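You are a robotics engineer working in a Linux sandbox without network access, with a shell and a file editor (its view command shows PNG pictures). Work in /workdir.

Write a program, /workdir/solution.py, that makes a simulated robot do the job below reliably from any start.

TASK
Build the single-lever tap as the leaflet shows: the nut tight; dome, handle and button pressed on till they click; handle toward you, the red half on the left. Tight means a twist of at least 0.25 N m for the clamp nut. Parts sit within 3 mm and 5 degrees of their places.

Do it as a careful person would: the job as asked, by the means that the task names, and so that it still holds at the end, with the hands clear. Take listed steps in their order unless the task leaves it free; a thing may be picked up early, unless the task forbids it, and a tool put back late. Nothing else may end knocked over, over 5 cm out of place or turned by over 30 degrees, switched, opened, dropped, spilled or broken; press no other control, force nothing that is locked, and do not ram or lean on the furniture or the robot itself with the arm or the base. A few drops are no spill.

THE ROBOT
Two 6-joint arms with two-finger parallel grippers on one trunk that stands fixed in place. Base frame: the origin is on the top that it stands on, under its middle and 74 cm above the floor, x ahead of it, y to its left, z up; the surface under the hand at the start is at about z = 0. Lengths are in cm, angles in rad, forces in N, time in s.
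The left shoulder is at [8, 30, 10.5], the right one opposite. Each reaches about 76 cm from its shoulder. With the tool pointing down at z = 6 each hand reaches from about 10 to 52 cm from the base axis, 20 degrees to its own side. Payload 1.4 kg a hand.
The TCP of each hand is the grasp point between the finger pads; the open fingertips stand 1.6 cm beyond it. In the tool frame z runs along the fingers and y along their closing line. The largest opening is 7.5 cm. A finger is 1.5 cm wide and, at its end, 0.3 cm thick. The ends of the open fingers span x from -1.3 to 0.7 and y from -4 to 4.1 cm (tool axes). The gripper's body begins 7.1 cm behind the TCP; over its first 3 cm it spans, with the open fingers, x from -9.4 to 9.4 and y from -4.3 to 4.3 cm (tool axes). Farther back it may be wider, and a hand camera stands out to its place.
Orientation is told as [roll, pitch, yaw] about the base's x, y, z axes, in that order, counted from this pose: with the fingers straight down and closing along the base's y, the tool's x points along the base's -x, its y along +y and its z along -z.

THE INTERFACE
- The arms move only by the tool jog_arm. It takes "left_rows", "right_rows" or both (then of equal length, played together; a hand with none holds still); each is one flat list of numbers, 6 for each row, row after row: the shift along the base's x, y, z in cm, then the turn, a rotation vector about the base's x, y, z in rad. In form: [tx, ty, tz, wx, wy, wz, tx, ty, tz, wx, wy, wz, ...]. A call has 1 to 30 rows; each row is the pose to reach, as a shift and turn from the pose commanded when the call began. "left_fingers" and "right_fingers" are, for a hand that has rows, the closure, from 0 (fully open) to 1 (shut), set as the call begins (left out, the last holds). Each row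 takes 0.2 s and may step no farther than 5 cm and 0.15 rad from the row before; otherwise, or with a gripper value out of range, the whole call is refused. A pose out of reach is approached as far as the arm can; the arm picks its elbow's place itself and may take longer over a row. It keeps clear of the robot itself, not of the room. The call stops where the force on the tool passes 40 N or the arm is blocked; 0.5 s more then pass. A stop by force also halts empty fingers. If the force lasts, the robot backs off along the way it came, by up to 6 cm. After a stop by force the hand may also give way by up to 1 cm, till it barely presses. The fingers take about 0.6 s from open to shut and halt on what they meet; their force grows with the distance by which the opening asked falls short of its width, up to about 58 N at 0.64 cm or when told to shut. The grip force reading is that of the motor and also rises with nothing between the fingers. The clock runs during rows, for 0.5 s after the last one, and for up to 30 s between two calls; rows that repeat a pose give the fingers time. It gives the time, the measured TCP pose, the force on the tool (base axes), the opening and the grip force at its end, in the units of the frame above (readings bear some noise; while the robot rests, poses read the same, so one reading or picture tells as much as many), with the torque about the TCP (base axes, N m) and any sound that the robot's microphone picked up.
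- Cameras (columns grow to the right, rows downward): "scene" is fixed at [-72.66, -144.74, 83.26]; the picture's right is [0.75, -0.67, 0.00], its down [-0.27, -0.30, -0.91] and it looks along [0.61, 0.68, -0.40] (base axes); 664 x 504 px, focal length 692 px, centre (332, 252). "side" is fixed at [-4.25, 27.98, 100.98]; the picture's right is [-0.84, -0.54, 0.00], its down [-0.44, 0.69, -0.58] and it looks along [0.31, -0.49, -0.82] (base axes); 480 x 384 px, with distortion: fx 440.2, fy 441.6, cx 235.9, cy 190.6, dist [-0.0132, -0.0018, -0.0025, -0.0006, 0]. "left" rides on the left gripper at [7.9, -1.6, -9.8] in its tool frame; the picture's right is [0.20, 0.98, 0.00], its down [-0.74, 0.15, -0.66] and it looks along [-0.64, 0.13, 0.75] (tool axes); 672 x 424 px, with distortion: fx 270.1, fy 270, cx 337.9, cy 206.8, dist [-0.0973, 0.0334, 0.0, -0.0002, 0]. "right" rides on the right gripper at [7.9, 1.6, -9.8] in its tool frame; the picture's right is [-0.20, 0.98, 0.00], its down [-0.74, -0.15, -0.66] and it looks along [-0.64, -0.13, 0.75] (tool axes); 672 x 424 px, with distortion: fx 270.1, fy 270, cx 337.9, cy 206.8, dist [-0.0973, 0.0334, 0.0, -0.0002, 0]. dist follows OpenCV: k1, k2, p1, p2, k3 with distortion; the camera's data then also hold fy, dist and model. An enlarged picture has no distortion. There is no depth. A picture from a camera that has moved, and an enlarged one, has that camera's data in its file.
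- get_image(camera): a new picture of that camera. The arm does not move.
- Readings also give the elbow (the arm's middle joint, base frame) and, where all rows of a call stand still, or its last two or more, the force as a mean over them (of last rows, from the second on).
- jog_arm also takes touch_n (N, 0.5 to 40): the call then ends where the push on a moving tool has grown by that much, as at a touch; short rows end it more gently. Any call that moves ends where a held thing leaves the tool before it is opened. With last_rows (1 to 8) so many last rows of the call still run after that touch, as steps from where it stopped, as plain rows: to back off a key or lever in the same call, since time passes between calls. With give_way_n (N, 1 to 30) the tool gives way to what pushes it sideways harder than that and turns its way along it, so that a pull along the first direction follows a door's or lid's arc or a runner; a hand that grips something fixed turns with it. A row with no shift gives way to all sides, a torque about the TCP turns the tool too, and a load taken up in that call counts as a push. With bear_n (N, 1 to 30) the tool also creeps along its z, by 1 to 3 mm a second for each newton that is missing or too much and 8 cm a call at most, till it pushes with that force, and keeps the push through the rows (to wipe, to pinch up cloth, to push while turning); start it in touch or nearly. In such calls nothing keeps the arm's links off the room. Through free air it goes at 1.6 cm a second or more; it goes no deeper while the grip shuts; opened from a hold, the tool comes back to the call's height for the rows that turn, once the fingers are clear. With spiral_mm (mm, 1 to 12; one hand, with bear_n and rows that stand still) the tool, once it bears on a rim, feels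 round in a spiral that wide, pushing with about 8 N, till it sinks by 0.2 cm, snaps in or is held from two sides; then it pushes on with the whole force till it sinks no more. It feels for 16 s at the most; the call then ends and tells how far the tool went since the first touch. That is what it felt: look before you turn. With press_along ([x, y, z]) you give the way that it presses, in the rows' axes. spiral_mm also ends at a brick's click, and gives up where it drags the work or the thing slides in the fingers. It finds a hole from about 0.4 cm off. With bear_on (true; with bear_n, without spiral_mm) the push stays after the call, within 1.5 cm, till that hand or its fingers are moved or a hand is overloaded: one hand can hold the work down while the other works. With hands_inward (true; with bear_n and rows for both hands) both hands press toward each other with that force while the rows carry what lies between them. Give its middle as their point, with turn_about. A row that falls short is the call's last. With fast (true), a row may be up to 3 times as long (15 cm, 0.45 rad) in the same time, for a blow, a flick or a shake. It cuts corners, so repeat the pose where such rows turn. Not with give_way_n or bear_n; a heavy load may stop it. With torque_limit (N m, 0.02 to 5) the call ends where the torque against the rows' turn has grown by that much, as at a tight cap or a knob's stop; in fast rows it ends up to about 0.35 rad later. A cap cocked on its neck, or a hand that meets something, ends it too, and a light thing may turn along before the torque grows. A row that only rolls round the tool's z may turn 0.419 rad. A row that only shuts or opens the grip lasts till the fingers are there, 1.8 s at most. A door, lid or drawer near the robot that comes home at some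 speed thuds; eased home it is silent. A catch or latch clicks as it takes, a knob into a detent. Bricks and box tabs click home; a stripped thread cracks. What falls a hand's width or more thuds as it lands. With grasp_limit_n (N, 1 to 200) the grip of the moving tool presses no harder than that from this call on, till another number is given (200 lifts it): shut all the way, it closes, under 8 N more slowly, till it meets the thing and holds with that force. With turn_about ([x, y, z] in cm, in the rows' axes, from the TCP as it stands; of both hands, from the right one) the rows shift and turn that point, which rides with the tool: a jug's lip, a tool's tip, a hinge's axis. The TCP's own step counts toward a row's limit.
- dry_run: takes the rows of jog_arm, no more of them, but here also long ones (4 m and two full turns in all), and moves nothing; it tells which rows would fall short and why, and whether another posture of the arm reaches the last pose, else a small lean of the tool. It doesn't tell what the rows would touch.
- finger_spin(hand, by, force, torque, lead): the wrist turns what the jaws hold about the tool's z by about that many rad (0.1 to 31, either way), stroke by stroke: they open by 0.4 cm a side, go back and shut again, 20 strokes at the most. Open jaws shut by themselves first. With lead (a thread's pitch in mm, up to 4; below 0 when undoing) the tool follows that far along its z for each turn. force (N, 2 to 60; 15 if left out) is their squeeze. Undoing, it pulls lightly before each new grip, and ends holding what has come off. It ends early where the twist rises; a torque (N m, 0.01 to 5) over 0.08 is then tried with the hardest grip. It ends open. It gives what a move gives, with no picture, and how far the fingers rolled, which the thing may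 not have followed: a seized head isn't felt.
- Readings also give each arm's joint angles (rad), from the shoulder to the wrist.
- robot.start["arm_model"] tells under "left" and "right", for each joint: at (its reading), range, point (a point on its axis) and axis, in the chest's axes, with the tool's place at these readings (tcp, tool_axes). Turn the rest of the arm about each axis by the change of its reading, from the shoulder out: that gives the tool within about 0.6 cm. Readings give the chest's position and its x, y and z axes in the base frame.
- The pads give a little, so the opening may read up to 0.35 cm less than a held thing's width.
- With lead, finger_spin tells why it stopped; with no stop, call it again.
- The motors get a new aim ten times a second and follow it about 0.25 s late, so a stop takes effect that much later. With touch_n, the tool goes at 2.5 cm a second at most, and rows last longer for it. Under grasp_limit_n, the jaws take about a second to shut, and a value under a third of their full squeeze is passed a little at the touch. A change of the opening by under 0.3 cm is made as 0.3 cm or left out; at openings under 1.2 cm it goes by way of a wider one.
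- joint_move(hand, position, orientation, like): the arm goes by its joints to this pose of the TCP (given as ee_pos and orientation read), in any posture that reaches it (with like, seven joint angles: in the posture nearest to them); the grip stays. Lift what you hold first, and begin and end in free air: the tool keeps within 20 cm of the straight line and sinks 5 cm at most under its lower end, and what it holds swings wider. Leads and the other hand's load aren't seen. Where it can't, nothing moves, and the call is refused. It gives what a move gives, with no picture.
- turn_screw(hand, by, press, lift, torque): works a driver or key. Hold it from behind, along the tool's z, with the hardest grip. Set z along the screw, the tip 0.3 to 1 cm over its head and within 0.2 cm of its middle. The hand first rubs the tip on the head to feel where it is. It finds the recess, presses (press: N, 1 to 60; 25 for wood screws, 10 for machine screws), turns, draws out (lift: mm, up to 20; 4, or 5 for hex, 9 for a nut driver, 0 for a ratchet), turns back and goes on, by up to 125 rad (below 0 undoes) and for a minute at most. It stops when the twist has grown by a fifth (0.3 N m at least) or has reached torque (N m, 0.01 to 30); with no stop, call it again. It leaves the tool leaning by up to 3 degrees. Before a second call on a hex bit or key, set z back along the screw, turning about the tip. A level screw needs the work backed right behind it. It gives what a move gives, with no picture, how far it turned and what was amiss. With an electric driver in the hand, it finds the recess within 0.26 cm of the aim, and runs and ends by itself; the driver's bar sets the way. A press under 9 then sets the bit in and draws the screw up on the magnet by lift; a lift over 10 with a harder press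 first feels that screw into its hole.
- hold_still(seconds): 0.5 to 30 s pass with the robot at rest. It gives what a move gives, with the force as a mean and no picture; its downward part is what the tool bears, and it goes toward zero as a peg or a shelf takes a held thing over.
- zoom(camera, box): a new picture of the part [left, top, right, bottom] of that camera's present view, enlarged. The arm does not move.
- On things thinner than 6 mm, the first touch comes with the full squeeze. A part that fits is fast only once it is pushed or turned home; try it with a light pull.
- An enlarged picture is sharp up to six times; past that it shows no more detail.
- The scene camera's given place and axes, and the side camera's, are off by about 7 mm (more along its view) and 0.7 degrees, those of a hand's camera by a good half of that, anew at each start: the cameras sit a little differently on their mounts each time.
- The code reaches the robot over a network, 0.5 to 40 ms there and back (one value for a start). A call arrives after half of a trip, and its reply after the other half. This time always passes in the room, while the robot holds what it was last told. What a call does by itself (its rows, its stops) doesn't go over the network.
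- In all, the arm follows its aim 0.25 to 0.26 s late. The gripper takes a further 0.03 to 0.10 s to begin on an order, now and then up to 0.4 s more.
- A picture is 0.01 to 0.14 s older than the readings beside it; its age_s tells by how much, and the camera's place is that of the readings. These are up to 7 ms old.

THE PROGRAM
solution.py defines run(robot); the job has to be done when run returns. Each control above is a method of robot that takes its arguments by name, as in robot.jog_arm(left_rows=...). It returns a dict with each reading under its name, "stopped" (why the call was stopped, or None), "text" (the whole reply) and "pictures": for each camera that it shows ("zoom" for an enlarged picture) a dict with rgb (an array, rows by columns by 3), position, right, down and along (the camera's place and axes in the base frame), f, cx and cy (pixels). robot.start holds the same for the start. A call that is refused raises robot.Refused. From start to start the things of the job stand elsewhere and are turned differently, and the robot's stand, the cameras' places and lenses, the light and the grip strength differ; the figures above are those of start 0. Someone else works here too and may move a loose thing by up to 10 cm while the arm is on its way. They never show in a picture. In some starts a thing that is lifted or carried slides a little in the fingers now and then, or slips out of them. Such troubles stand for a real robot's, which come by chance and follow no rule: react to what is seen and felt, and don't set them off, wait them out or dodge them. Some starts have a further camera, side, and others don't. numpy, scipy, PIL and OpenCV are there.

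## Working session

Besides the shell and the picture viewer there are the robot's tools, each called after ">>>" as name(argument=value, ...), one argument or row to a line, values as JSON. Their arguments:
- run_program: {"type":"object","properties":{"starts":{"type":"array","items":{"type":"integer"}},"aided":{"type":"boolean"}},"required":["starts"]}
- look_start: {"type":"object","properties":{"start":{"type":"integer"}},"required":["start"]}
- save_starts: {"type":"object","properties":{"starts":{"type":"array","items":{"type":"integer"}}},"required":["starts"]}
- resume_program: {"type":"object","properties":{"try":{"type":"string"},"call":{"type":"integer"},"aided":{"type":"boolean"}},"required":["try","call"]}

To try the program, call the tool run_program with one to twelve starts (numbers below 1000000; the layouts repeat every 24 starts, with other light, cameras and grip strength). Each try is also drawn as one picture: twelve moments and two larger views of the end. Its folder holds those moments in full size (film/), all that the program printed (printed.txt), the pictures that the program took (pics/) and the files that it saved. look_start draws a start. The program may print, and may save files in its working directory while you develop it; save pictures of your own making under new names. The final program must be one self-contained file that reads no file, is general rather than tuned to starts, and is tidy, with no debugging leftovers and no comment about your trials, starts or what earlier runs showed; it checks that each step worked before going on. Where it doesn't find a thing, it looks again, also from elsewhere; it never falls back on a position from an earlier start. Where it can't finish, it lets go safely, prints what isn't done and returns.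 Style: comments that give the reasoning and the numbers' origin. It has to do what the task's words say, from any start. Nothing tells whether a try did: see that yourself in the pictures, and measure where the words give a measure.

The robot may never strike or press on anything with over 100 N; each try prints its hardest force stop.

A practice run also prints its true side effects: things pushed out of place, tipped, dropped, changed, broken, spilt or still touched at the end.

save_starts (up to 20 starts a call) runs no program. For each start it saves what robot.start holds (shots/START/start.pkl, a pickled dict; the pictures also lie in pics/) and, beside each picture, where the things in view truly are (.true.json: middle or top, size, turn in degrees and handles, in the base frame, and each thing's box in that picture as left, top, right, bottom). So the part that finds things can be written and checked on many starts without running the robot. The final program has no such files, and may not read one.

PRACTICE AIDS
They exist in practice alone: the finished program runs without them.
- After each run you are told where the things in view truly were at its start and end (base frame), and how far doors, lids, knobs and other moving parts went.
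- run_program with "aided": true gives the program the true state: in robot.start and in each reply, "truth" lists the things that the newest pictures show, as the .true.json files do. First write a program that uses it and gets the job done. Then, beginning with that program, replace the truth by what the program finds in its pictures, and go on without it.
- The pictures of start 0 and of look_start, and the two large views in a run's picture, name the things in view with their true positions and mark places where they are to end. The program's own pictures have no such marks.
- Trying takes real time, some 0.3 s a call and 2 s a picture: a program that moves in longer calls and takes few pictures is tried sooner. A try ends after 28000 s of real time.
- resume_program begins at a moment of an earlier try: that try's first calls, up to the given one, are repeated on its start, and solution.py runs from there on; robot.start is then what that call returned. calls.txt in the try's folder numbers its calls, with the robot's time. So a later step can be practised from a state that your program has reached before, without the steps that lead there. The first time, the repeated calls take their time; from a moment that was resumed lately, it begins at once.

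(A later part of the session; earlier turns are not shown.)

```bash
cd /workdir && cat src/d_vision.py src/e_space.py
```

```text
# --------------------------------------------------------------------- vision
class View:
    """A picture without distortion, and the pose of its camera."""

    def __init__(self, picture, T=None):
        rgb, self.f = picture["rgb"], float(picture["f"])
        self.centre = np.array([picture["cx"], picture["cy"]], float) - 0.5
        if picture.get("dist") is not None:
            K = np.array([[self.f, 0, self.centre[0]], [0, picture.get("fy", self.f), self.centre[1]], [0, 0, 1]])
            square = K.copy()
            square[1, 1] = self.f
            rgb = cv2.undistort(rgb, K, np.array(picture["dist"], float), None, square)
        self.rgb = rgb
        self.size = np.array(rgb.shape[1::-1])
        self.smooth = cv2.GaussianBlur(rgb.astype(np.float32), (0, 0), 0.7)
        axes = np.array([picture["right"], picture["down"], picture["along"]], float).T
        self.T = pose(Rotation.from_matrix(axes).as_matrix(), picture["position"]) if T is None else T
        # An edge within this many pixels counts as found: 1.3, or 0.25 mm at the hand's distance.
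        self.tolerance = max(1.3, self.f * 0.025 / 13)
        self.blockers = []
        self._responses = None

    @property
    def eye(self):
        return self.T[:3, 3]

    def pixels(self, C):
        return self.centre + self.f * C[..., :2] / np.maximum(C[..., 2:], 0.3)

    def project(self, P):
        return self.pixels(apply(inv(self.T), P))

    def rays(self, uv):
        x = (np.asarray(uv, float) - self.centre) / self.f
        return unit(np.concatenate([x, np.ones_like(x[..., :1])], -1)) @ self.T[:3, :3].T

    def on_level(self, uv, z):
        d = self.rays(uv)
        return self.eye + d * ((z - self.eye[2]) / np.minimum(d[..., 2:], -1e-3))

    def inside(self, uv, margin=2):
        return ((uv >= margin) & (uv <= self.size - 1 - margin)).all(-1)

    def sample(self, uv):
        uv = np.asarray(uv, np.float32)
        flat = cv2.remap(self.smooth, uv.reshape(len(uv), -1, 2), None, cv2.INTER_LINEAR,
                         borderMode=cv2.BORDER_REPLICATE)
        return flat.reshape(uv.shape[:-1] + (3,))

    def hidden(self, C, bodies):
        """Which points (camera axes) lie behind a face of one of the (shape, pose) bodies."""
        out = np.zeros(len(C), bool)
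        if not len(C):
            return out
        x = (C[:, :2] / C[:, 2:]).astype(np.float32)
        for shape, T in bodies:
            A = inv(self.T) @ T
            front = shape.facing(inv(A)[:3, 3])
            corners = apply(A, shape.vertices)[shape.quads[front]]
            normals = shape.normals[front] @ A[:3, :3].T
            q = (corners[..., :2] / np.maximum(corners[..., 2:], 0.05)).astype(np.float32)
            lo, hi = q.min(1), q.max(1)
            near = (lo < x.max(0)).all(1) & (hi > x.min(0)).all(1) & (corners[..., 2].min(1) > 0.05)
            q, lo, hi, corners, normals = q[near], lo[near], hi[near], corners[near], normals[near]
            i, f = np.nonzero((x[:, None, 0] >= lo[:, 0]) & (x[:, None, 0] <= hi[:, 0])
                              & (x[:, None, 1] >= lo[:, 1]) & (x[:, None, 1] <= hi[:, 1]))
            side, to = (np.roll(q, -1, 1) - q)[f], x[i, None] - q[f]
            within = (side[..., 0] * to[..., 1] - side[..., 1] * to[..., 0] <= 1e-9).all(1)
            i, f = i[within], f[within]
            share = (normals[f] * corners[f].mean(1)).sum(1) / np.minimum((normals[f] * C[i]).sum(1), -1e-9)
            out[i[(1 - share) * C[i, 2] > 0.08]] = True
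        return out

    def edge_points(self, shape, T, spacing, others=(), clip=True):
        """Points on the shape's edges that should show, about `spacing` pixels apart."""
        A = inv(self.T) @ T
        front = shape.facing(inv(A)[:3, 3])[shape.edge_faces]
        contour = front[:, 0] != front[:, 1]
        edge = np.nonzero(contour | (front[:, 0] & (shape.creased | shape.painted)))[0]
        ends = apply(A, shape.vertices[shape.edges[edge]])
        ahead = ends[..., 2].min(1) > 1.0
        edge, ends = edge[ahead], ends[ahead]
        uv = self.pixels(ends)
        length = np.minimum(np.linalg.norm(uv[:, 1] - uv[:, 0], axis=1), 3000)
        total = np.concatenate([[0], np.cumsum(length)])
        at = np.arange(spacing / 2, total[-1], spacing)
        k = np.searchsorted(total, at) - 1
        t = ((at - total[k]) / length[k])[:, None]
        C = ends[k, 0] * (1 - t) + ends[k, 1] * t
        keep = self.inside(self.pixels(C), 3) if clip else np.ones(len(C), bool)
        keep[keep] = ~self.hidden(C[keep], [(shape, T), *others])
        own = int(keep.sum())
        if clip:
            keep[keep] = ~self.hidden(C[keep], self.blockers)
        k, t, C = k[keep], t[keep], C[keep]
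        e = edge[k]
        d = unit(uv[k, 1] - uv[k, 0])
        # Normals point away from the face that shows, which is outward at an outline.
        normal = np.stack([-d[:, 1], d[:, 0]], 1) * np.where(front[e, 0], 1, -1)[:, None]
        face = np.where(front[e, 0], shape.edge_faces[e, 0], shape.edge_faces[e, 1])
        return dict(P=apply(inv(A), C), uv=self.pixels(C), normal=normal, edge=e, t=t, own=own,
                    material=shape.material[face], strong=contour[e] | shape.painted[e])

    def edge_strength(self, uv, normal, reach):
        """Colour step across each edge point, at offsets of -reach to reach pixels."""
        offsets = np.arange(-2 * reach - 2, 2 * reach + 3) / 2
        along = np.stack([-normal[:, 1], normal[:, 0]], 1)
        line = uv[:, None] + offsets[None, :, None] * normal[:, None]
        colour = sum(self.sample(line + k * along[:, None]) for k in (-1.5, 0, 1.5)) / 3
        step = np.linalg.norm(colour[:, 3:] - colour[:, :-3], axis=2) / 1.5
        return (offsets[3:] + offsets[:-3]) / 2, step


def nearest_edges(view, uv, normal, reach):
    """For each point the offset of the likeliest edge within reach, and how clear it is (0..1)."""
    offsets, step = view.edge_strength(uv, normal, reach)
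    peak = (step[:, 1:-1] >= step[:, :-2]) & (step[:, 1:-1] > step[:, 2:])
    # Steps under about 2 grey levels a pixel are grain; over about 12 they are all alike.
    clear = np.clip((step[:, 1:-1] - 1.5) / (step[:, 1:-1] + 6.0), 0, 1) * peak
    k = (clear * np.exp(-0.5 * (offsets[1:-1] / (0.7 * reach)) ** 2)).argmax(1)
    i = np.arange(len(uv))
    a, b, c = step[i, k], step[i, k + 1], step[i, k + 2]
    return offsets[k + 1] + 0.25 * (a - c) / np.minimum(a - 2 * b + c, -1e-6) * peak[i, k], clear[i, k]


def pixel_jacobian(view, W, normal, pivot):
    """How far world points move along their normals in the picture, for a shift and a turn."""
    C = apply(inv(view.T), W)
    g = np.c_[normal, -(normal * C[:, :2]).sum(1) / C[:, 2]] * (view.f / C[:, 2:]) @ view.T[:3, :3].T
    return np.c_[g, np.cross(W - pivot, g)]


class Fit:
    """A fitted pose, the share of its edges that the picture bears out, and its covariance."""

    def __init__(self, T, score=0.0, count=0, covariance=None):
        self.T, self.score, self.count, self.covariance = T, score, count, covariance


def spread(shift, tilt, turn=None, axis=UP):
    """Covariance of a pose: shift in cm, tilt of `axis` and turn about it in rad."""
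    C, along = np.zeros((6, 6)), np.outer(axis, axis)
    C[:3, :3] = np.diag(np.broadcast_to(shift, 3) ** 2.0)
    C[3:, 3:] = (np.eye(3) - along) * tilt ** 2 + along * (turn or tilt) ** 2
    return C


def refine(views, shape, T, covariance, reaches=(8, 5, 3, 2), others=(), prior=None):
    """Pulls a shape's edges onto those of the pictures, as far as `covariance` about `prior` allows."""
    prior = T if prior is None else prior
    stiffness = np.linalg.inv(covariance)
    fit = Fit(T)
    for reach in reaches:
        matches = []
        for view in views:
            size = view.f * shape.radius / max(norm(apply(T, shape.middle) - view.eye), shape.radius)
            e = view.edge_points(shape, T, float(np.clip(size / 30, 2, 5)), others)
            if len(e["P"]) >= 8:
                offset, clear = nearest_edges(view, e["uv"], e["normal"], reach)
                matches.append((view, e, e["uv"] + offset[:, None] * e["normal"], clear))
        if not matches:
            return Fit(T)
        for _ in range(4):
            H, g = stiffness.copy(), -stiffness @ gap(T, prior)
            good = total = 0
            for view, e, found, clear in matches:
                W = apply(T, e["P"])
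                miss = ((found - view.project(W)) * e["normal"]).sum(1)
                weight = np.where(e["strong"], 1.0, 0.4)
                good += (weight * np.minimum(clear / 0.4, 1) * (np.abs(miss) < view.tolerance)).sum()
                total += weight.sum()
                # Neighbouring points err together, so each counts as good to 2 pixels only.
                w = weight * clear / (1 + (miss / (0.3 * reach)) ** 2) / 2.0 ** 2
                J = pixel_jacobian(view, W, e["normal"], T[:3, 3])
                H += J.T @ (J * w[:, None])
                g += J.T @ (w * miss)
            T = nudged(T, np.linalg.solve(H, g))
        fit = Fit(T, good / total, sum(len(m[3]) for m in matches), np.linalg.inv(H))
    return fit


def edge_responses(view):
    """For 8 directions, how clearly an edge runs across that direction near each pixel."""
    if view._responses is None:
        gx, gy = (cv2.Sobel(view.smooth, cv2.CV_32F, *d, scale=1 / 8) for d in ((1, 0), (0, 1)))
        xx, xy, yy = (cv2.GaussianBlur((a * b).sum(2), (0, 0), 0.8) for a, b in ((gx, gx), (gx, gy), (gy, gy)))
        size = np.sqrt(xx + yy)
        ridge = size / (cv2.dilate(size, np.ones((3, 3))) + 1e-3)
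        clear = np.clip((size - 1.5) / (size + 6.0), 0, 1) * ridge ** 2
        view._responses = []
        for a in np.arange(8) * math.pi / 8:
            agree = ((xx - yy) * math.cos(2 * a) + 2 * xy * math.sin(2 * a)) / (xx + yy + 1e-3)
            response = cv2.dilate(clear * np.maximum(agree, 0) ** 2, np.ones((3, 3)))
            view._responses.append(cv2.GaussianBlur(response, (0, 0), 0.8))
    return view._responses


def slide(view, shape, T, reach, others=(), points=120):
    """Slides the shape's outline over the picture, `reach` pixels each way; gives the score map."""
    size = view.f * shape.radius / max(norm(apply(T, shape.middle) - view.eye), shape.radius)
    e = view.edge_points(shape, T, max(size * 14 / points, 1.5), others, clip=False)
    responses, n = edge_responses(view), 2 * reach + 1
    score = np.zeros((n, n), np.float32)
    bins = np.round(np.arctan2(e["normal"][:, 1], e["normal"][:, 0]) / (math.pi / 8)).astype(int) % 8
    weights = np.where(e["strong"], 1.0, 0.4)
    for (u, v), k, w in zip((np.round(e["uv"]).astype(int) - reach).tolist(), bins.tolist(), weights.tolist()):
        patch = responses[k][max(v, 0):max(v + n, 0), max(u, 0):max(u + n, 0)]
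        top, left = max(-v, 0), max(-u, 0)
        score[top:top + patch.shape[0], left:left + patch.shape[1]] += w * patch
    return score / max(weights.sum(), 1)


def best_slide(view, shape, T, reach, others=(), level=False):
    """The pose, slid across the line of sight (or over its level), that matches best."""
    score = slide(view, shape, T, reach, others)
    v, u = np.unravel_index(score.argmax(), score.shape)
    middle = apply(T, shape.middle)
    uv = view.project(middle) + (u - reach, v - reach)
    to = view.on_level(uv, middle[2]) if level else view.eye + view.rays(uv) * norm(middle - view.eye)
    return Fit(shifted(T, to - middle), float(score[v, u]))


def search(view, shape, poses, covariance, others=(), keep=2):
    """The best fit near any of the guessed poses; each is tried as it is and slid to its best match."""
    distance = norm(apply(poses[0], shape.middle) - view.eye)
    doubt = math.sqrt(covariance[:3, :3].diagonal().max()) * view.f / distance
    slid = [(best_slide(view, shape, T, int(np.clip(2.5 * doubt, 6, 110)), others), T) for T in poses]
    slid.sort(key=lambda pair: -pair[0].score)
    starts = [(fit.T, prior) for fit, prior in slid[:keep]] + [(slid[0][1],) * 2] * (doubt < 40)
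    fits = []
    for T, prior in starts:
        fit = refine([view], shape, T, covariance, (10, 7, 5, 3, 2), others, prior)
        d = gap(fit.T, prior)
        # Of two fits that are nearly as good, the one nearer to the guess wins.
        fit.prior, fit.surprise = prior, float(d @ np.linalg.solve(covariance, d))
        fits.append(fit)
    return max(fits, key=lambda fit: fit.score - 0.003 * fit.surprise)
# ----------------------------------------------------------------- free space
# A solid is (pose, half sizes, whether it is round about its z, radius of a skin round it).
def cuboid(lo, hi, T=np.eye(4)):
    return T @ pose(p=np.add(lo, hi) / 2), np.subtract(hi, lo) / 2, False, 0.0


def drum(r, z0, z1):
    return pose(p=(0, 0, (z0 + z1) / 2)), np.array([r, 1e3, (z1 - z0) / 2]), True, 0.0


def capsule(a, b, r):
    z = unit(np.subtract(b, a))
    x = unit(np.cross(z, [0.3, 0.5, 0.8]))
    T = pose(np.stack([x, np.cross(z, x), z], 1), np.add(a, b) / 2)
    return T, np.array([0, 0, norm(np.subtract(b, a)) / 2]), False, r


TUBE = [(x, 0, z) for x, z in (SPOUT_PATH[k] for k in (1, 2, 3, 6, 9))]
LEANING = pose(rot([0, -0.47, 0]))
SOLIDS = {
    "base ring": [drum(2.9, 0, 1.1)],
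    "glide ring": [drum(2.76, 0, 0.4)],
    "spout": [drum(2.75, 0, 4.76)] + [capsule(a, b, 1.05) for a, b in zip(TUBE, TUBE[1:])],
    "cartridge": [drum(1.75, 0, 3.4), drum(1.2, 0, 4.6), drum(0.64, 0, 6.0),
                  cuboid((1.6, -0.25, 0.2), (2.01, 0.25, 3.27))],
    "nut": [drum(2.37, 0, 2.6)],
    "dome": [drum(2.75, 0, 3.63)],
    "handle": [drum(2.25, 0, 1.98), drum(0.4, 0, 2.56), cuboid((1.5, -0.8, -0.3), (8.62, 0.8, 0.3), LEVER)],
    "button": [drum(1, 0, 1)],
    "tap": [cuboid((-5.5, -7, 0), (5.5, 7, BOARD_TOP)), cuboid((-1.3, -9.4, 0), (1.3, 9.4, 0.6)),
            drum(2.1, 0, BODY_TOP)],
    "peg board": [cuboid((-4, -4.5, 0), (18, 4.5, 1.2)), drum(1.9, 0, 5.8)],
    "ribbed board": [cuboid((-8.5, -3.5, 0), (8.5, 3.5, 0.8))]
    + [cuboid((x - 0.4, -3.3, 0), (x + 0.4, 3.3, 1.6)) for x in (-5.7, -3.3, 3.3, 5.7)],
    # The sheet with 1 cm to spare, and the stand behind it.
    "leaflet": [cuboid((-3, -22, 0), (1, 22, 30.7), LEANING), cuboid((-20, -22, 0), (-6, 22, 13))],
}


def solids_at(kind, T):
    return [(T @ A, *rest) for A, *rest in SOLIDS[kind]]


class Space:
    """Distances from balls (x, y, z, radius) to a set of solids."""

    def __init__(self, solids):
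        poses, half, self.round, skin = (np.array(column) for column in zip(*solids))
        self.axes, self.places = poses[:, :3, :3].astype(np.float32), poses[:, :3, 3].astype(np.float32)
        self.half, self.skin = half.astype(np.float32), skin.astype(np.float32)

    def distance(self, P):
        flat, best = P.reshape(-1, 3).astype(np.float32), np.inf
        for axes, place, half, is_round, skin in zip(self.axes, self.places, self.half, self.round, self.skin):
            x, y, z = np.abs(axes.T @ (flat - place).T)
            x, y, z = (np.sqrt(x * x + y * y) if is_round else x) - half[0], y - half[1], z - half[2]
            outside = np.sqrt(np.maximum(x, 0) ** 2 + np.maximum(y, 0) ** 2 + np.maximum(z, 0) ** 2)
            best = np.minimum(best, outside + np.minimum(np.maximum(np.maximum(x, y), z), 0) - skin)
        return best.reshape(P.shape[:-1])

    def clearance(self, balls):
        return (self.distance(balls[..., :3]) - balls[..., 3]).min(-1)


def finger_balls(opening):
    """Balls that fill the fingers; they grow toward the palm, where the hand's place is less sure."""
    table, balls = np.array(FINGER[::-1]), []
    for z in (1.45, 0.9, 0.2, -0.7, -1.8, -3.2, -4.8):
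        x0, x1, inner, outer = (np.interp(z, table[:, 0], table[:, k]) for k in (1, 2, 3, 4))
        r, spare = (outer - inner) / 2, 0.08 * (1.45 - z)
        for x in np.linspace(x0 + r, x1 - r, int((x1 - x0) / (0.45 + 1.5 * r)) + 2):
            balls += [(x, side * (opening / 2 + inner + r + spare), z, r + spare) for side in (1, -1)]
    return np.array(balls)


# Palm, gripper motor, camera bracket and camera, from the robot's description and its pictures.
PALM_BALLS = np.array([(x, y, -8.7, 1.9) for x in (-7.8, -5.2, -2.7, -0.2) for y in (-4.2, -1.4, 1.4, 4.2)]
                      + [(-4.4, 0, -12.5, 3.6), (4.3, 0, -11.8, 1.6), (8.6, -1.3, -10.6, 2.3), (8.6, 1.3, -10.6, 2.3)])


def hand_balls(opening):
    return np.concatenate([finger_balls(opening), PALM_BALLS])


def part_balls(kind, T):
    points = apply(T, shape_of(kind, 12).vertices)
    if kind in ("spout", "handle"):
        points = np.concatenate([points[::3], apply(T, shape_of(kind, 12).surface_points(1.6)[0])])
    _, first = np.unique(np.round(points / 1.2), axis=0, return_index=True)
    return np.c_[points[first], np.full(len(first), 0.1)]


def carried(T, balls):
    """Balls given in tool axes, for tool poses (..., 4, 4)."""
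    P = balls[:, :3] @ np.swapaxes(T[..., :3, :3], -1, -2) + T[..., None, :3, 3]
    return np.concatenate([P, np.broadcast_to(balls[:, 3:], P.shape[:-1] + (1,))], -1)


def link_balls(points):
    """Balls along an arm's links, from the points of Kinematics.chain."""
    rows = [(0, 1, 0.35, 4.5), (0, 1, 0.7, 4.5), (1, 2, 0, 5.2), (1, 2, 0.25, 4.8), (1, 2, 0.5, 4.3),
            (1, 2, 0.75, 4.3), (2, 3, 0, 4.8), (3, 4, 0, 4.2), (3, 4, 0.7, 3.8)]
    a, b, t, r = (np.array(column) for column in zip(*rows))
    P = points[..., a, :] * (1 - t[:, None]) + points[..., b, :] * t[:, None]
    return np.concatenate([P, np.broadcast_to(r[:, None], P.shape[:-1] + (1,))], -1)


def arm_rods(kin, q):
    """Rods (from, to, radius) round an arm's links, its wrist motors and its hand camera."""
    T, (shoulder, elbow, wrist, centre, motor) = kin.chain(q)
    return [(np.append(kin.base, 0), shoulder, 4.5), (shoulder, elbow, 4.0), (elbow, wrist, 4.5),
            (wrist, centre, 3.5), (centre, motor, 3.3), (apply(T, (-2, 0, -13)), apply(T, (8.8, 0, -10.6)), 1.0),
            (apply(T, (8.8, -1.7, -10.8)), apply(T, (8.8, 1.7, -10.8)), 1.8)]


def own_clearance(kin, points, balls):
    """How far balls (..., n, 4) stay from the arm's own foot and upper arm."""
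    foot = np.broadcast_to(np.append(kin.base, 0), points[..., 0, :].shape)
    best = np.inf
    for a, b, r in ((foot, points[..., 0, :], 5.0), (points[..., 0, :], points[..., 1, :], 3.5)):
        d, to = (b - a)[..., None, :], balls[..., :3] - a[..., None, :]
        t = np.clip((to * d).sum(-1, keepdims=True) / (d * d).sum(-1, keepdims=True), 0, 1)
        best = np.minimum(best, (np.linalg.norm(to - t * d, axis=-1) - r - balls[..., 3]).min(-1))
    return best
```

```bash
cd /workdir && cat src/f_arm.py src/g_cell.py
```

```text
# -------------------------------------------------------------------- the arms
class Setback(Exception):
    """A step went wrong in a way that a fresh look and another try may mend."""


# The motors act as springs (N m a radian): their readings against the force, on pressing the table.
STIFFNESS = np.array([80.0, 80.0, 80.0, 10.0, 10.0, 10.0])
# A tremor of about twice each joint's friction (rad) lets the joints come to rest on their aim.
TREMOR = np.array([0.011, 0.012, 0.012, 0.02, 0.014, 0.016])
FULL_OPENING = 7.5


class Calibration:
    """A Kalman filter for how far each hand truly lies from its readings, and for the tap's place.

    For each arm: 6 joint offsets, 4 sags under its own weight, a lasting error of the camera's
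    mount (6) and an error that holds only near the present posture (6).
    """
    SIZE = 22
    LOCAL = np.array([0.07] * 3 + [0.004] * 3)

    def __init__(self):
        self.x = np.r_[np.tile(np.r_[np.zeros(6), 1e-3, 1.5e-3, 8e-3, 7e-3, np.zeros(12)], 2), 0, 0, 0]
        deviation = np.r_[0.012, [0.02] * 5, 1e-3, 1.5e-3, 7e-3, 5e-3, [0.07] * 3, [0.006] * 3, self.LOCAL]
        self.P = np.diag(np.r_[deviation, deviation, 1, 1, 1] ** 2)

    def tap_pose(self, x=None):
        px, py, yaw = (self.x if x is None else x)[-3:]
        return flat_pose(px, py, 0, yaw)

    def set_tap(self, T):
        self.x[-3:] = T[0, 3], T[1, 3], yaw_of(T)
        self.P[-3:], self.P[:, -3:] = 0, 0
        self.P[-3:, -3:] = np.diag([2.0, 2.0, 0.1]) ** 2

    def fade(self, arm, moved):
        """The local error is forgotten as the joints move on; any move may take up some play."""
        keep, part = 0.85 * math.exp(-moved / 0.4), slice(arm.offset + 16, arm.offset + 22)
        self.x[part] *= keep
        self.P[part] *= keep
        self.P[:, part] *= keep
        self.P[part, part] += np.diag(self.LOCAL ** 2) * (1 - keep ** 2)

    def sensitivity(self, arm, T, on_tap):
        """How the pose that a thing at T seems to have changes with each number of the filter."""
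        q, J = arm.read_angles(), np.zeros((6, len(self.x)))
        now, in_tap = arm.true_pose(q), inv(self.tap_pose()) @ T
        for k in [*range(arm.offset, arm.offset + self.SIZE), *((-3, -2, -1) if on_tap else ())]:
            x = self.x.copy()
            x[k] += 1e-6
            J[:, k] = gap(now @ inv(arm.true_pose(q, x)) @ (self.tap_pose(x) @ in_tap if on_tap else T), T) / 1e-6
        return J

    def update(self, J, S, seen, covariance):
        """Takes in a fit that began with covariance S, moved by `seen` and ended with `covariance`."""
        gain = self.P @ J.T @ np.linalg.inv(S)
        self.x += gain @ seen
        self.P -= gain @ (S - covariance) @ gain.T
        self.P = (self.P + self.P.T) / 2


class Arm:
    """One arm. Its methods take and give true poses; the calibration turns them into commands."""

    def __init__(self, cell, name):
        self.cell, self.name, start = cell, name, cell.robot.start
        self.side = 1 if name == "left" else -1
        self.offset = Calibration.SIZE * (name == "right")
        self.kin = Kinematics(start["arm_model"][name], np.array(start["chest position"]))
        self.lens = start["pictures"][name]
        self.aim = self.read_pose()
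        self.held, self.in_hand = None, None
        # The camera's place in tool axes as described; fit_mount corrects it.
        s = self.side
        axes = np.array([[0.203 * s, 0.979, 0], [-0.738, 0.153 * s, -0.657], [-0.643, 0.133 * s, 0.754]])
        self.mount = pose(Rotation.from_matrix(axes.T).as_matrix(), (7.9, -1.63 * s, -9.77))

    # ---- readings
    def reading(self, key):
        return self.cell.readings[f"{self.name}_{key}"]

    def read_pose(self):
        return pose(Rotation.from_euler("xyz", self.reading("orientation")).as_matrix() @ TOOL_DOWN,
                    self.reading("ee_pos"))

    def read_angles(self):
        return self.kin.inverse(self.read_pose())[0]

    @property
    def opening(self):
        return self.reading("opening")

    def errors(self, q, x=None):
        """The joints' offsets at this posture, and the error left in tool axes."""
        x = (self.cell.calibration.x if x is None else x)[self.offset:self.offset + Calibration.SIZE]
        return x[:6] + np.r_[0, x[6:10], 0] * self.kin.weight_torques(q), nudged(np.eye(4), x[10:16] + x[16:22])

    def true_pose(self, q=None, x=None):
        q = self.read_angles() if q is None else q
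        offsets, rest = self.errors(q, x)
        return self.kin.forward(q + offsets) @ rest

    def angles(self, T, force=0.0):
        """The joint command that brings the tool truly to T, and presses straight down there."""
        offsets, rest = self.errors(self.kin.inverse(T)[0])
        q = self.kin.inverse(T @ inv(rest))[0] - offsets
        if force:
            # The push acts along the axis of the held part, or else through the tool point.
            lever = np.zeros(3) if self.held is None else T[:3, :3] @ self.in_hand[:3, 3] / 100
            J = self.kin.jacobian(q)
            q = q + (J[:3].T @ (-force * UP) / 100 + J[3:].T @ np.cross(lever, -force * UP)) / STIFFNESS
        return q

    def wrench(self):
        """The force (N) and torque (N m) that the tool exerts, by how far the joints are wound up."""
        q = self.read_angles()
        J = self.kin.jacobian(q) / np.array([[100, 100, 100, 1, 1, 1]]).T
        return np.linalg.solve(J.T, STIFFNESS * (self.kin.inverse(self.aim)[0] - q))

    # ---- moves
    def run(self, commands, **options):
        """Plays joint commands as rows; gives the reason of a stop, or None."""
        limits = self.kin.limits
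        poses, before = [self.aim], self.read_angles()
        for T in self.kin.forward(np.clip(commands, limits[:, 0] + 0.005, limits[:, 1] - 0.005)):
            last, d = poses[-1], gap(T, poses[-1])
            count = math.ceil(max(norm(d[:3]) / 4.8, norm(d[3:]) / 0.14, 1e-9))
            poses += [nudged(last, d * k / count) for k in range(1, count + 1)]
        poses, stopped = poses[1:], None
        if "fingers" in options:
            options[f"{self.name}_fingers"] = options.pop("fingers")
        while poses and not stopped:
            now, poses = poses[:30], poses[30:]
            rows = np.concatenate([gap(T, self.aim) for T in now]).tolist()
            stopped = self.cell.call("jog_arm", **{f"{self.name}_rows": rows}, **options)["stopped"]
            self.aim = self.read_pose() if stopped else now[-1]
        self.cell.calibration.fade(self, norm(self.read_angles() - before))
        return stopped

    def tremor(self, q, strengths):
        """Joint offsets that swap their sign each row, combined so that the tool point hardly moves."""
        signs = np.array(list(itertools.product((1, -1), repeat=6))) * TREMOR
        quiet = signs[np.linalg.norm(signs @ self.kin.jacobian(q)[:3].T, axis=1).argmin()]
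        return np.outer(np.array(strengths) * (-1) ** np.arange(len(strengths)), quiet)

    def line_commands(self, T, speed):
        start = self.true_pose(self.kin.inverse(self.aim)[0])
        d = gap(T, start)
        # 0.2 s a row; a turn counts as the way of a point 15 cm off.
        count = math.ceil(max(norm(d[:3]), 15 * norm(d[3:])) / (0.2 * speed) + 0.5)
        return [self.angles(nudged(start, d * t)) for t in eased(count)]

    def line(self, T, speed=6.0, **options):
        return self.run(self.line_commands(T, speed), **options)

    def settle(self, T, tolerance=0.06, speed=6.0):
        """Goes straight to T through free air and comes to rest there in spite of friction."""
        for attempt in range(3):
            q = self.angles(T)
            fading = q + self.tremor(q, np.linspace(1, 0, 10))
            stopped = self.run([*self.line_commands(T, speed)[:-1], *fading])
            if stopped:
                raise Setback(stopped)
            d = gap(self.true_pose(), T)
            if norm(d[:3]) < tolerance and norm(d[3:]) < tolerance / 10:
                return
            if attempt and norm(d[:3]) > 1.0:
                raise Setback("the hand doesn't get to its place")
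            # What is left after a tremor is load, not friction: take it into the aim.
            self.aim = self.read_pose()

    def set_opening(self, opening, **options):
        q = self.kin.inverse(self.aim)[0]
        self.run([q] * 3, fingers=float(np.clip(1 - opening / 7.55, 0, 1)), **options)

    # ---- pictures
    def look(self, at=None, radius=None):
        """A picture of the hand's camera: all of it, or enlarged round a ball at `at`."""
        T = self.true_pose()
        if at is None:
            picture = self.cell.call("get_image", camera=self.name)["pictures"][self.name]
        else:
            box = zoom_box(self.lens, apply(inv(T @ self.mount), at), radius)
            picture = self.cell.call("zoom", camera=self.name, box=box)["pictures"]["zoom"]
        view = View(picture, T @ self.mount)
        view.blockers = [(Shape(*hand_pieces(self.opening, 0.12)), T)]
        return view

    def fit_mount(self, picture):
        """Finds where the camera sits on this start from the fingers that it sees; gives the score."""
        view = View(picture, self.mount)
        fingers = Shape(*(finger(self.opening, side, count=6) for side in (1, -1)))
        fingers.creased[:] = False
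        best = Fit(np.eye(4))
        for depth in (0, -0.4, 0.4, -0.8, 0.8):
            T = best_slide(view, fingers, pose(p=depth * self.mount[:3, 2]), 20).T
            fit = refine([view], fingers, T, spread(0.35, 0.004), (6, 4, 3, 2, 2), prior=np.eye(4))
            best = max(best, fit, key=lambda f: f.score)
        if best.score > 0.6:
            self.mount = inv(best.T) @ self.mount
        return best.score


def eased(count):
    """Shares of a way for `count` rows, with a gentle start and end."""
    pace = np.minimum(np.minimum(np.arange(1, count + 1), np.arange(count, 0, -1)) / 2.5, 1)
    return np.cumsum(pace) / pace.sum()


def zoom_box(lens, C, radius):
    """The part of a camera's picture that holds a ball at C (camera axes); six times is its limit."""
    height, width = lens["rgb"].shape[:2]
    x = C[:2] / max(C[2], 1.0)
    k1, k2 = (0, 0) if lens.get("dist") is None else lens["dist"][:2]
    r2 = min(x @ x, 1.5)
    uv = np.array([lens["cx"], lens["cy"]]) + lens["f"] * x * (1 + k1 * r2 + k2 * r2 * r2)
    half = np.clip(lens["f"] * radius / max(C[2], 1.0), height / 12, height / 2 - 1) * np.array([width / height, 1])
    uv = np.clip(uv, half, (width, height) - half)
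    return np.r_[uv - half, uv + half].tolist()
# ------------------------------------------------------------- the workplace
class Thing:
    """Something on the table. `doubt` (cm) tells how well its place is known."""

    def __init__(self, kind, T, doubt=1.5):
        self.kind, self.T, self.doubt = kind, T, doubt
        self.fitted = False


class Cell:
    """The robot and what it knows of its surroundings."""

    def __init__(self, robot):
        self.robot, self.readings = robot, robot.start
        self.calibration = Calibration()
        self.arms = [Arm(self, name) for name in ("left", "right")]
        self.things, self.walls, self.sounds = [], [], []
        self.stack = []  # (thing, pose in the tap's axes) of the parts that are on

    def call(self, name, **arguments):
        try:
            reply = getattr(self.robot, name)(**arguments)
        except self.robot.Refused as refusal:
            raise Setback(f"{name} was refused: {refusal}") from None
        if "left_ee_pos" in reply:
            self.readings = reply
        self.sounds += [line for line in reply["text"].splitlines() if "sound" in line or "heard" in line]
        return reply

    @property
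    def tap(self):
        return self.calibration.tap_pose()

    def other(self, arm):
        return self.arms[arm is self.arms[0]]

    def loose(self, but=None):
        held = [arm.held for arm in self.arms]
        return [t for t in self.things if t is not but and t not in held and not t.fitted]

    def standing(self, but=None):
        """(kind, pose) of all that stands on the table."""
        return ([("tap", self.tap)] + [(t.kind, self.tap @ T) for t, T in self.stack if t is not but]
                + [(t.kind, t.T) for t in self.loose(but)])

    def space(self, arm=None, but=None):
        """What an arm must keep clear of; without an arm, the other arm is left out."""
        rods = MAST + (arm_rods(self.other(arm).kin, self.other(arm).read_angles()) if arm else [])
        solids = [s for kind, T in self.standing(but) for s in solids_at(kind, T)] + self.walls
        solids += [capsule(a, b, r + 1.5) for a, b, r in rods]
        if arm:
            solids.append(cuboid((-10.5, -7.5, -10), (2.5, 7.5, 2.6), self.other(arm).true_pose()))
        return Space(solids)

    def tap_shape(self, but=None):
        return Shape(*pieces_of("tap", 48), *(moved(piece, T) for t, T in self.stack if t is not but
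                                             for piece in pieces_of(t.kind, 48)))

    # ---- measuring with a hand's camera
    def measure(self, arm, view, shape, poses, freedom, on_tap=False, others=(), least=0.5):
        """Fits a standing thing in a hand picture; the fit corrects the calibration as well.

        Gives the fit with its pose in the corrected frame, or None if the picture doesn't bear it out.
        """
        J = self.calibration.sensitivity(arm, poses[0], on_tap)
        S = J @ self.calibration.P @ J.T + freedom
        fit = search(view, shape, poses, S, others)
        if fit.score < least or fit.count < 40 or fit.surprise > 40:
            return None
        in_camera = inv(view.T) @ fit.T
        self.calibration.update(J, S, gap(fit.T, fit.prior), fit.covariance)
        before, view.T = view.T, arm.true_pose() @ arm.mount
        view.blockers = [(blocker, view.T @ inv(before) @ T) for blocker, T in view.blockers]
        fit.T = view.T @ in_camera
        return fit

    def measure_tap(self, arm, view):
        others = [(shape_of(arm.held.kind), arm.true_pose() @ arm.in_hand)] if arm.held else []
        return self.measure(arm, view, self.tap_shape(), [self.tap], spread(0.005, 0.0005), True, others)

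    def measure_held(self, arm, view, doubt=1.0):
        """Fits the held part. Between the pads it can shift, and turn about their closing line."""
        tool, kind = arm.true_pose(), arm.held.kind
        T = tool @ arm.in_hand
        in_tool = np.diag((doubt * np.array([0.3, 0.06, 0.3, 0.02, 0.07, 0.03])) ** 2)
        to_world = np.kron(np.eye(2), tool[:3, :3])
        to_world[:3, 3:] = np.cross(tool[:3, :3].T, T[:3, 3] - apply(tool, (0, 0, 1))).T
        covariance = to_world @ in_tool @ to_world.T + spread(0.02, 0.003, 0.03, T[:3, 2])
        fit = search(view, shape_of(kind), [T], covariance)
        if fit.score < 0.5 or fit.count < 40:
            return None
        arm.in_hand = inv(tool) @ fit.T
        return fit


# ------------------------------------------------------------ ways for an arm
def room(arm, q, balls, space):
    """The least gap between the arm at joint angles (..., 6) and anything else."""
    T, points = arm.kin.chain(q)
    hand = carried(T, balls)
    every = np.concatenate([hand, link_balls(points)], -2)
    # The table's height is known better than the place of any thing, hence the 0.25 cm.
    table = (every[..., 2] - every[..., 3]).min(-1) + 0.25
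    return np.minimum(np.minimum(space.clearance(every), table), own_clearance(arm.kin, points, hand))


def arm_balls(arm):
    balls = hand_balls(arm.opening)
    return balls if arm.held is None else np.concatenate([balls, part_balls(arm.held.kind, arm.in_hand)])


def tucked(arm, heading):
    """Joint angles with the hand drawn in high over the arm's foot."""
    q = arm.kin.inverse(tool_pose((arm.kin.base[0] + 17, arm.kin.base[1], 22), 0, 0.3))[0]
    return np.r_[heading, q[1:]]


def path_through(arm, corners, pace):
    """Joint angles along a broken line, `pace` cm apart as measured at the tool and the wrist."""
    fine = np.concatenate([np.linspace(a, b, 12, endpoint=False) for a, b in zip(corners, corners[1:])]
                          + [[corners[-1]]])
    T, points = arm.kin.chain(fine)
    steps = np.maximum.reduce([np.linalg.norm(np.diff(T[:, :3, 3], axis=0), axis=1),
                               np.linalg.norm(np.diff(points[:, 3], axis=0), axis=1),
                               25 * np.abs(np.diff(fine, axis=0)).max(1)])
    way = np.r_[0, np.cumsum(steps + 1e-9)]
    at = way[-1] * eased(math.ceil(way[-1] / pace) + 3)
    return np.stack([np.interp(at, way, fine[:, j]) for j in range(6)], 1), way[-1]


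def find_way(arm, goal):
    """Corners of a way in joint space to the angles `goal`: straight, or over raised and drawn-in postures."""
    start, space, balls = arm.read_angles(), arm.cell.space(arm), arm_balls(arm)
    ends = room(arm, np.array([start, goal]), balls, space)

    def via(q, rise, draw):
        q = q - rise * np.eye(6)[1]
        return np.clip(q + draw * (np.r_[tucked(arm, q[0])[:5], q[5]] - q), *arm.kin.limits.T)

    def cost(corners):
        path, length = path_through(arm, corners, 2.0)
        gaps = room(arm, path, balls, space)
        if gaps.min() < min(0.6, ends.min() - 0.05):
            return math.inf
        # The soft arm trails and cuts corners by up to 2 cm, so narrower places count against a way.
        return length + 6 * (np.maximum(3.0 - gaps, 0) ** 2).sum()

    ways = [[start, goal]] + [[start, via(start, rise, draw), via(goal, rise, draw), goal]
                              for rise in (0.1, 0.22, 0.4, 0.65) for draw in (0, 0.5, 1)]
    ways += [[start, via(start, rise, 0), via(start, rise, 1), via(goal, rise, 1), via(goal, rise, 0), goal]
             for rise in (0.15, 0.4)]
    costs = [cost(way) for way in ways]
    chance = np.random.default_rng(0)
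    while min(costs) == math.inf and len(ways) < 400:
        middle = [via(q + chance.normal(0, 0.25, 6), *chance.uniform(0, (0.7, 1))) for q in (start, goal)]
        ways.append([start, *middle, goal])
        costs.append(cost(ways[-1]))
    if min(costs) == math.inf:
        raise Setback("no free way for the arm")
    return ways[int(np.argmin(costs))]


def travel(arm, goal, **options):
    """Moves through free air to a true tool pose, or to joint angles."""
    goal = arm.angles(goal) if np.ndim(goal) == 2 else goal
    corners = [arm.kin.inverse(arm.aim)[0], *find_way(arm, goal)[1:]]
    # 3.2 cm a row is 16 cm a second.
    stopped = arm.run(path_through(arm, corners, 3.2)[0], **options)
    if stopped:
        raise Setback(stopped)


def park(arm):
    """Draws an arm in and turns it away from the middle, as far as there is room."""
    candidates = np.array([tucked(arm, arm.side * a) for a in (1.1, 0.8, 0.5, 0.2, 1.4, 0, -0.3)])
    gaps = np.minimum(room(arm, candidates, hand_balls(FULL_OPENING), arm.cell.space(arm)), 4)
    goal = candidates[gaps.argmax()]
    if np.abs(goal - arm.read_angles()).max() > 0.1:
        travel(arm, goal)
```

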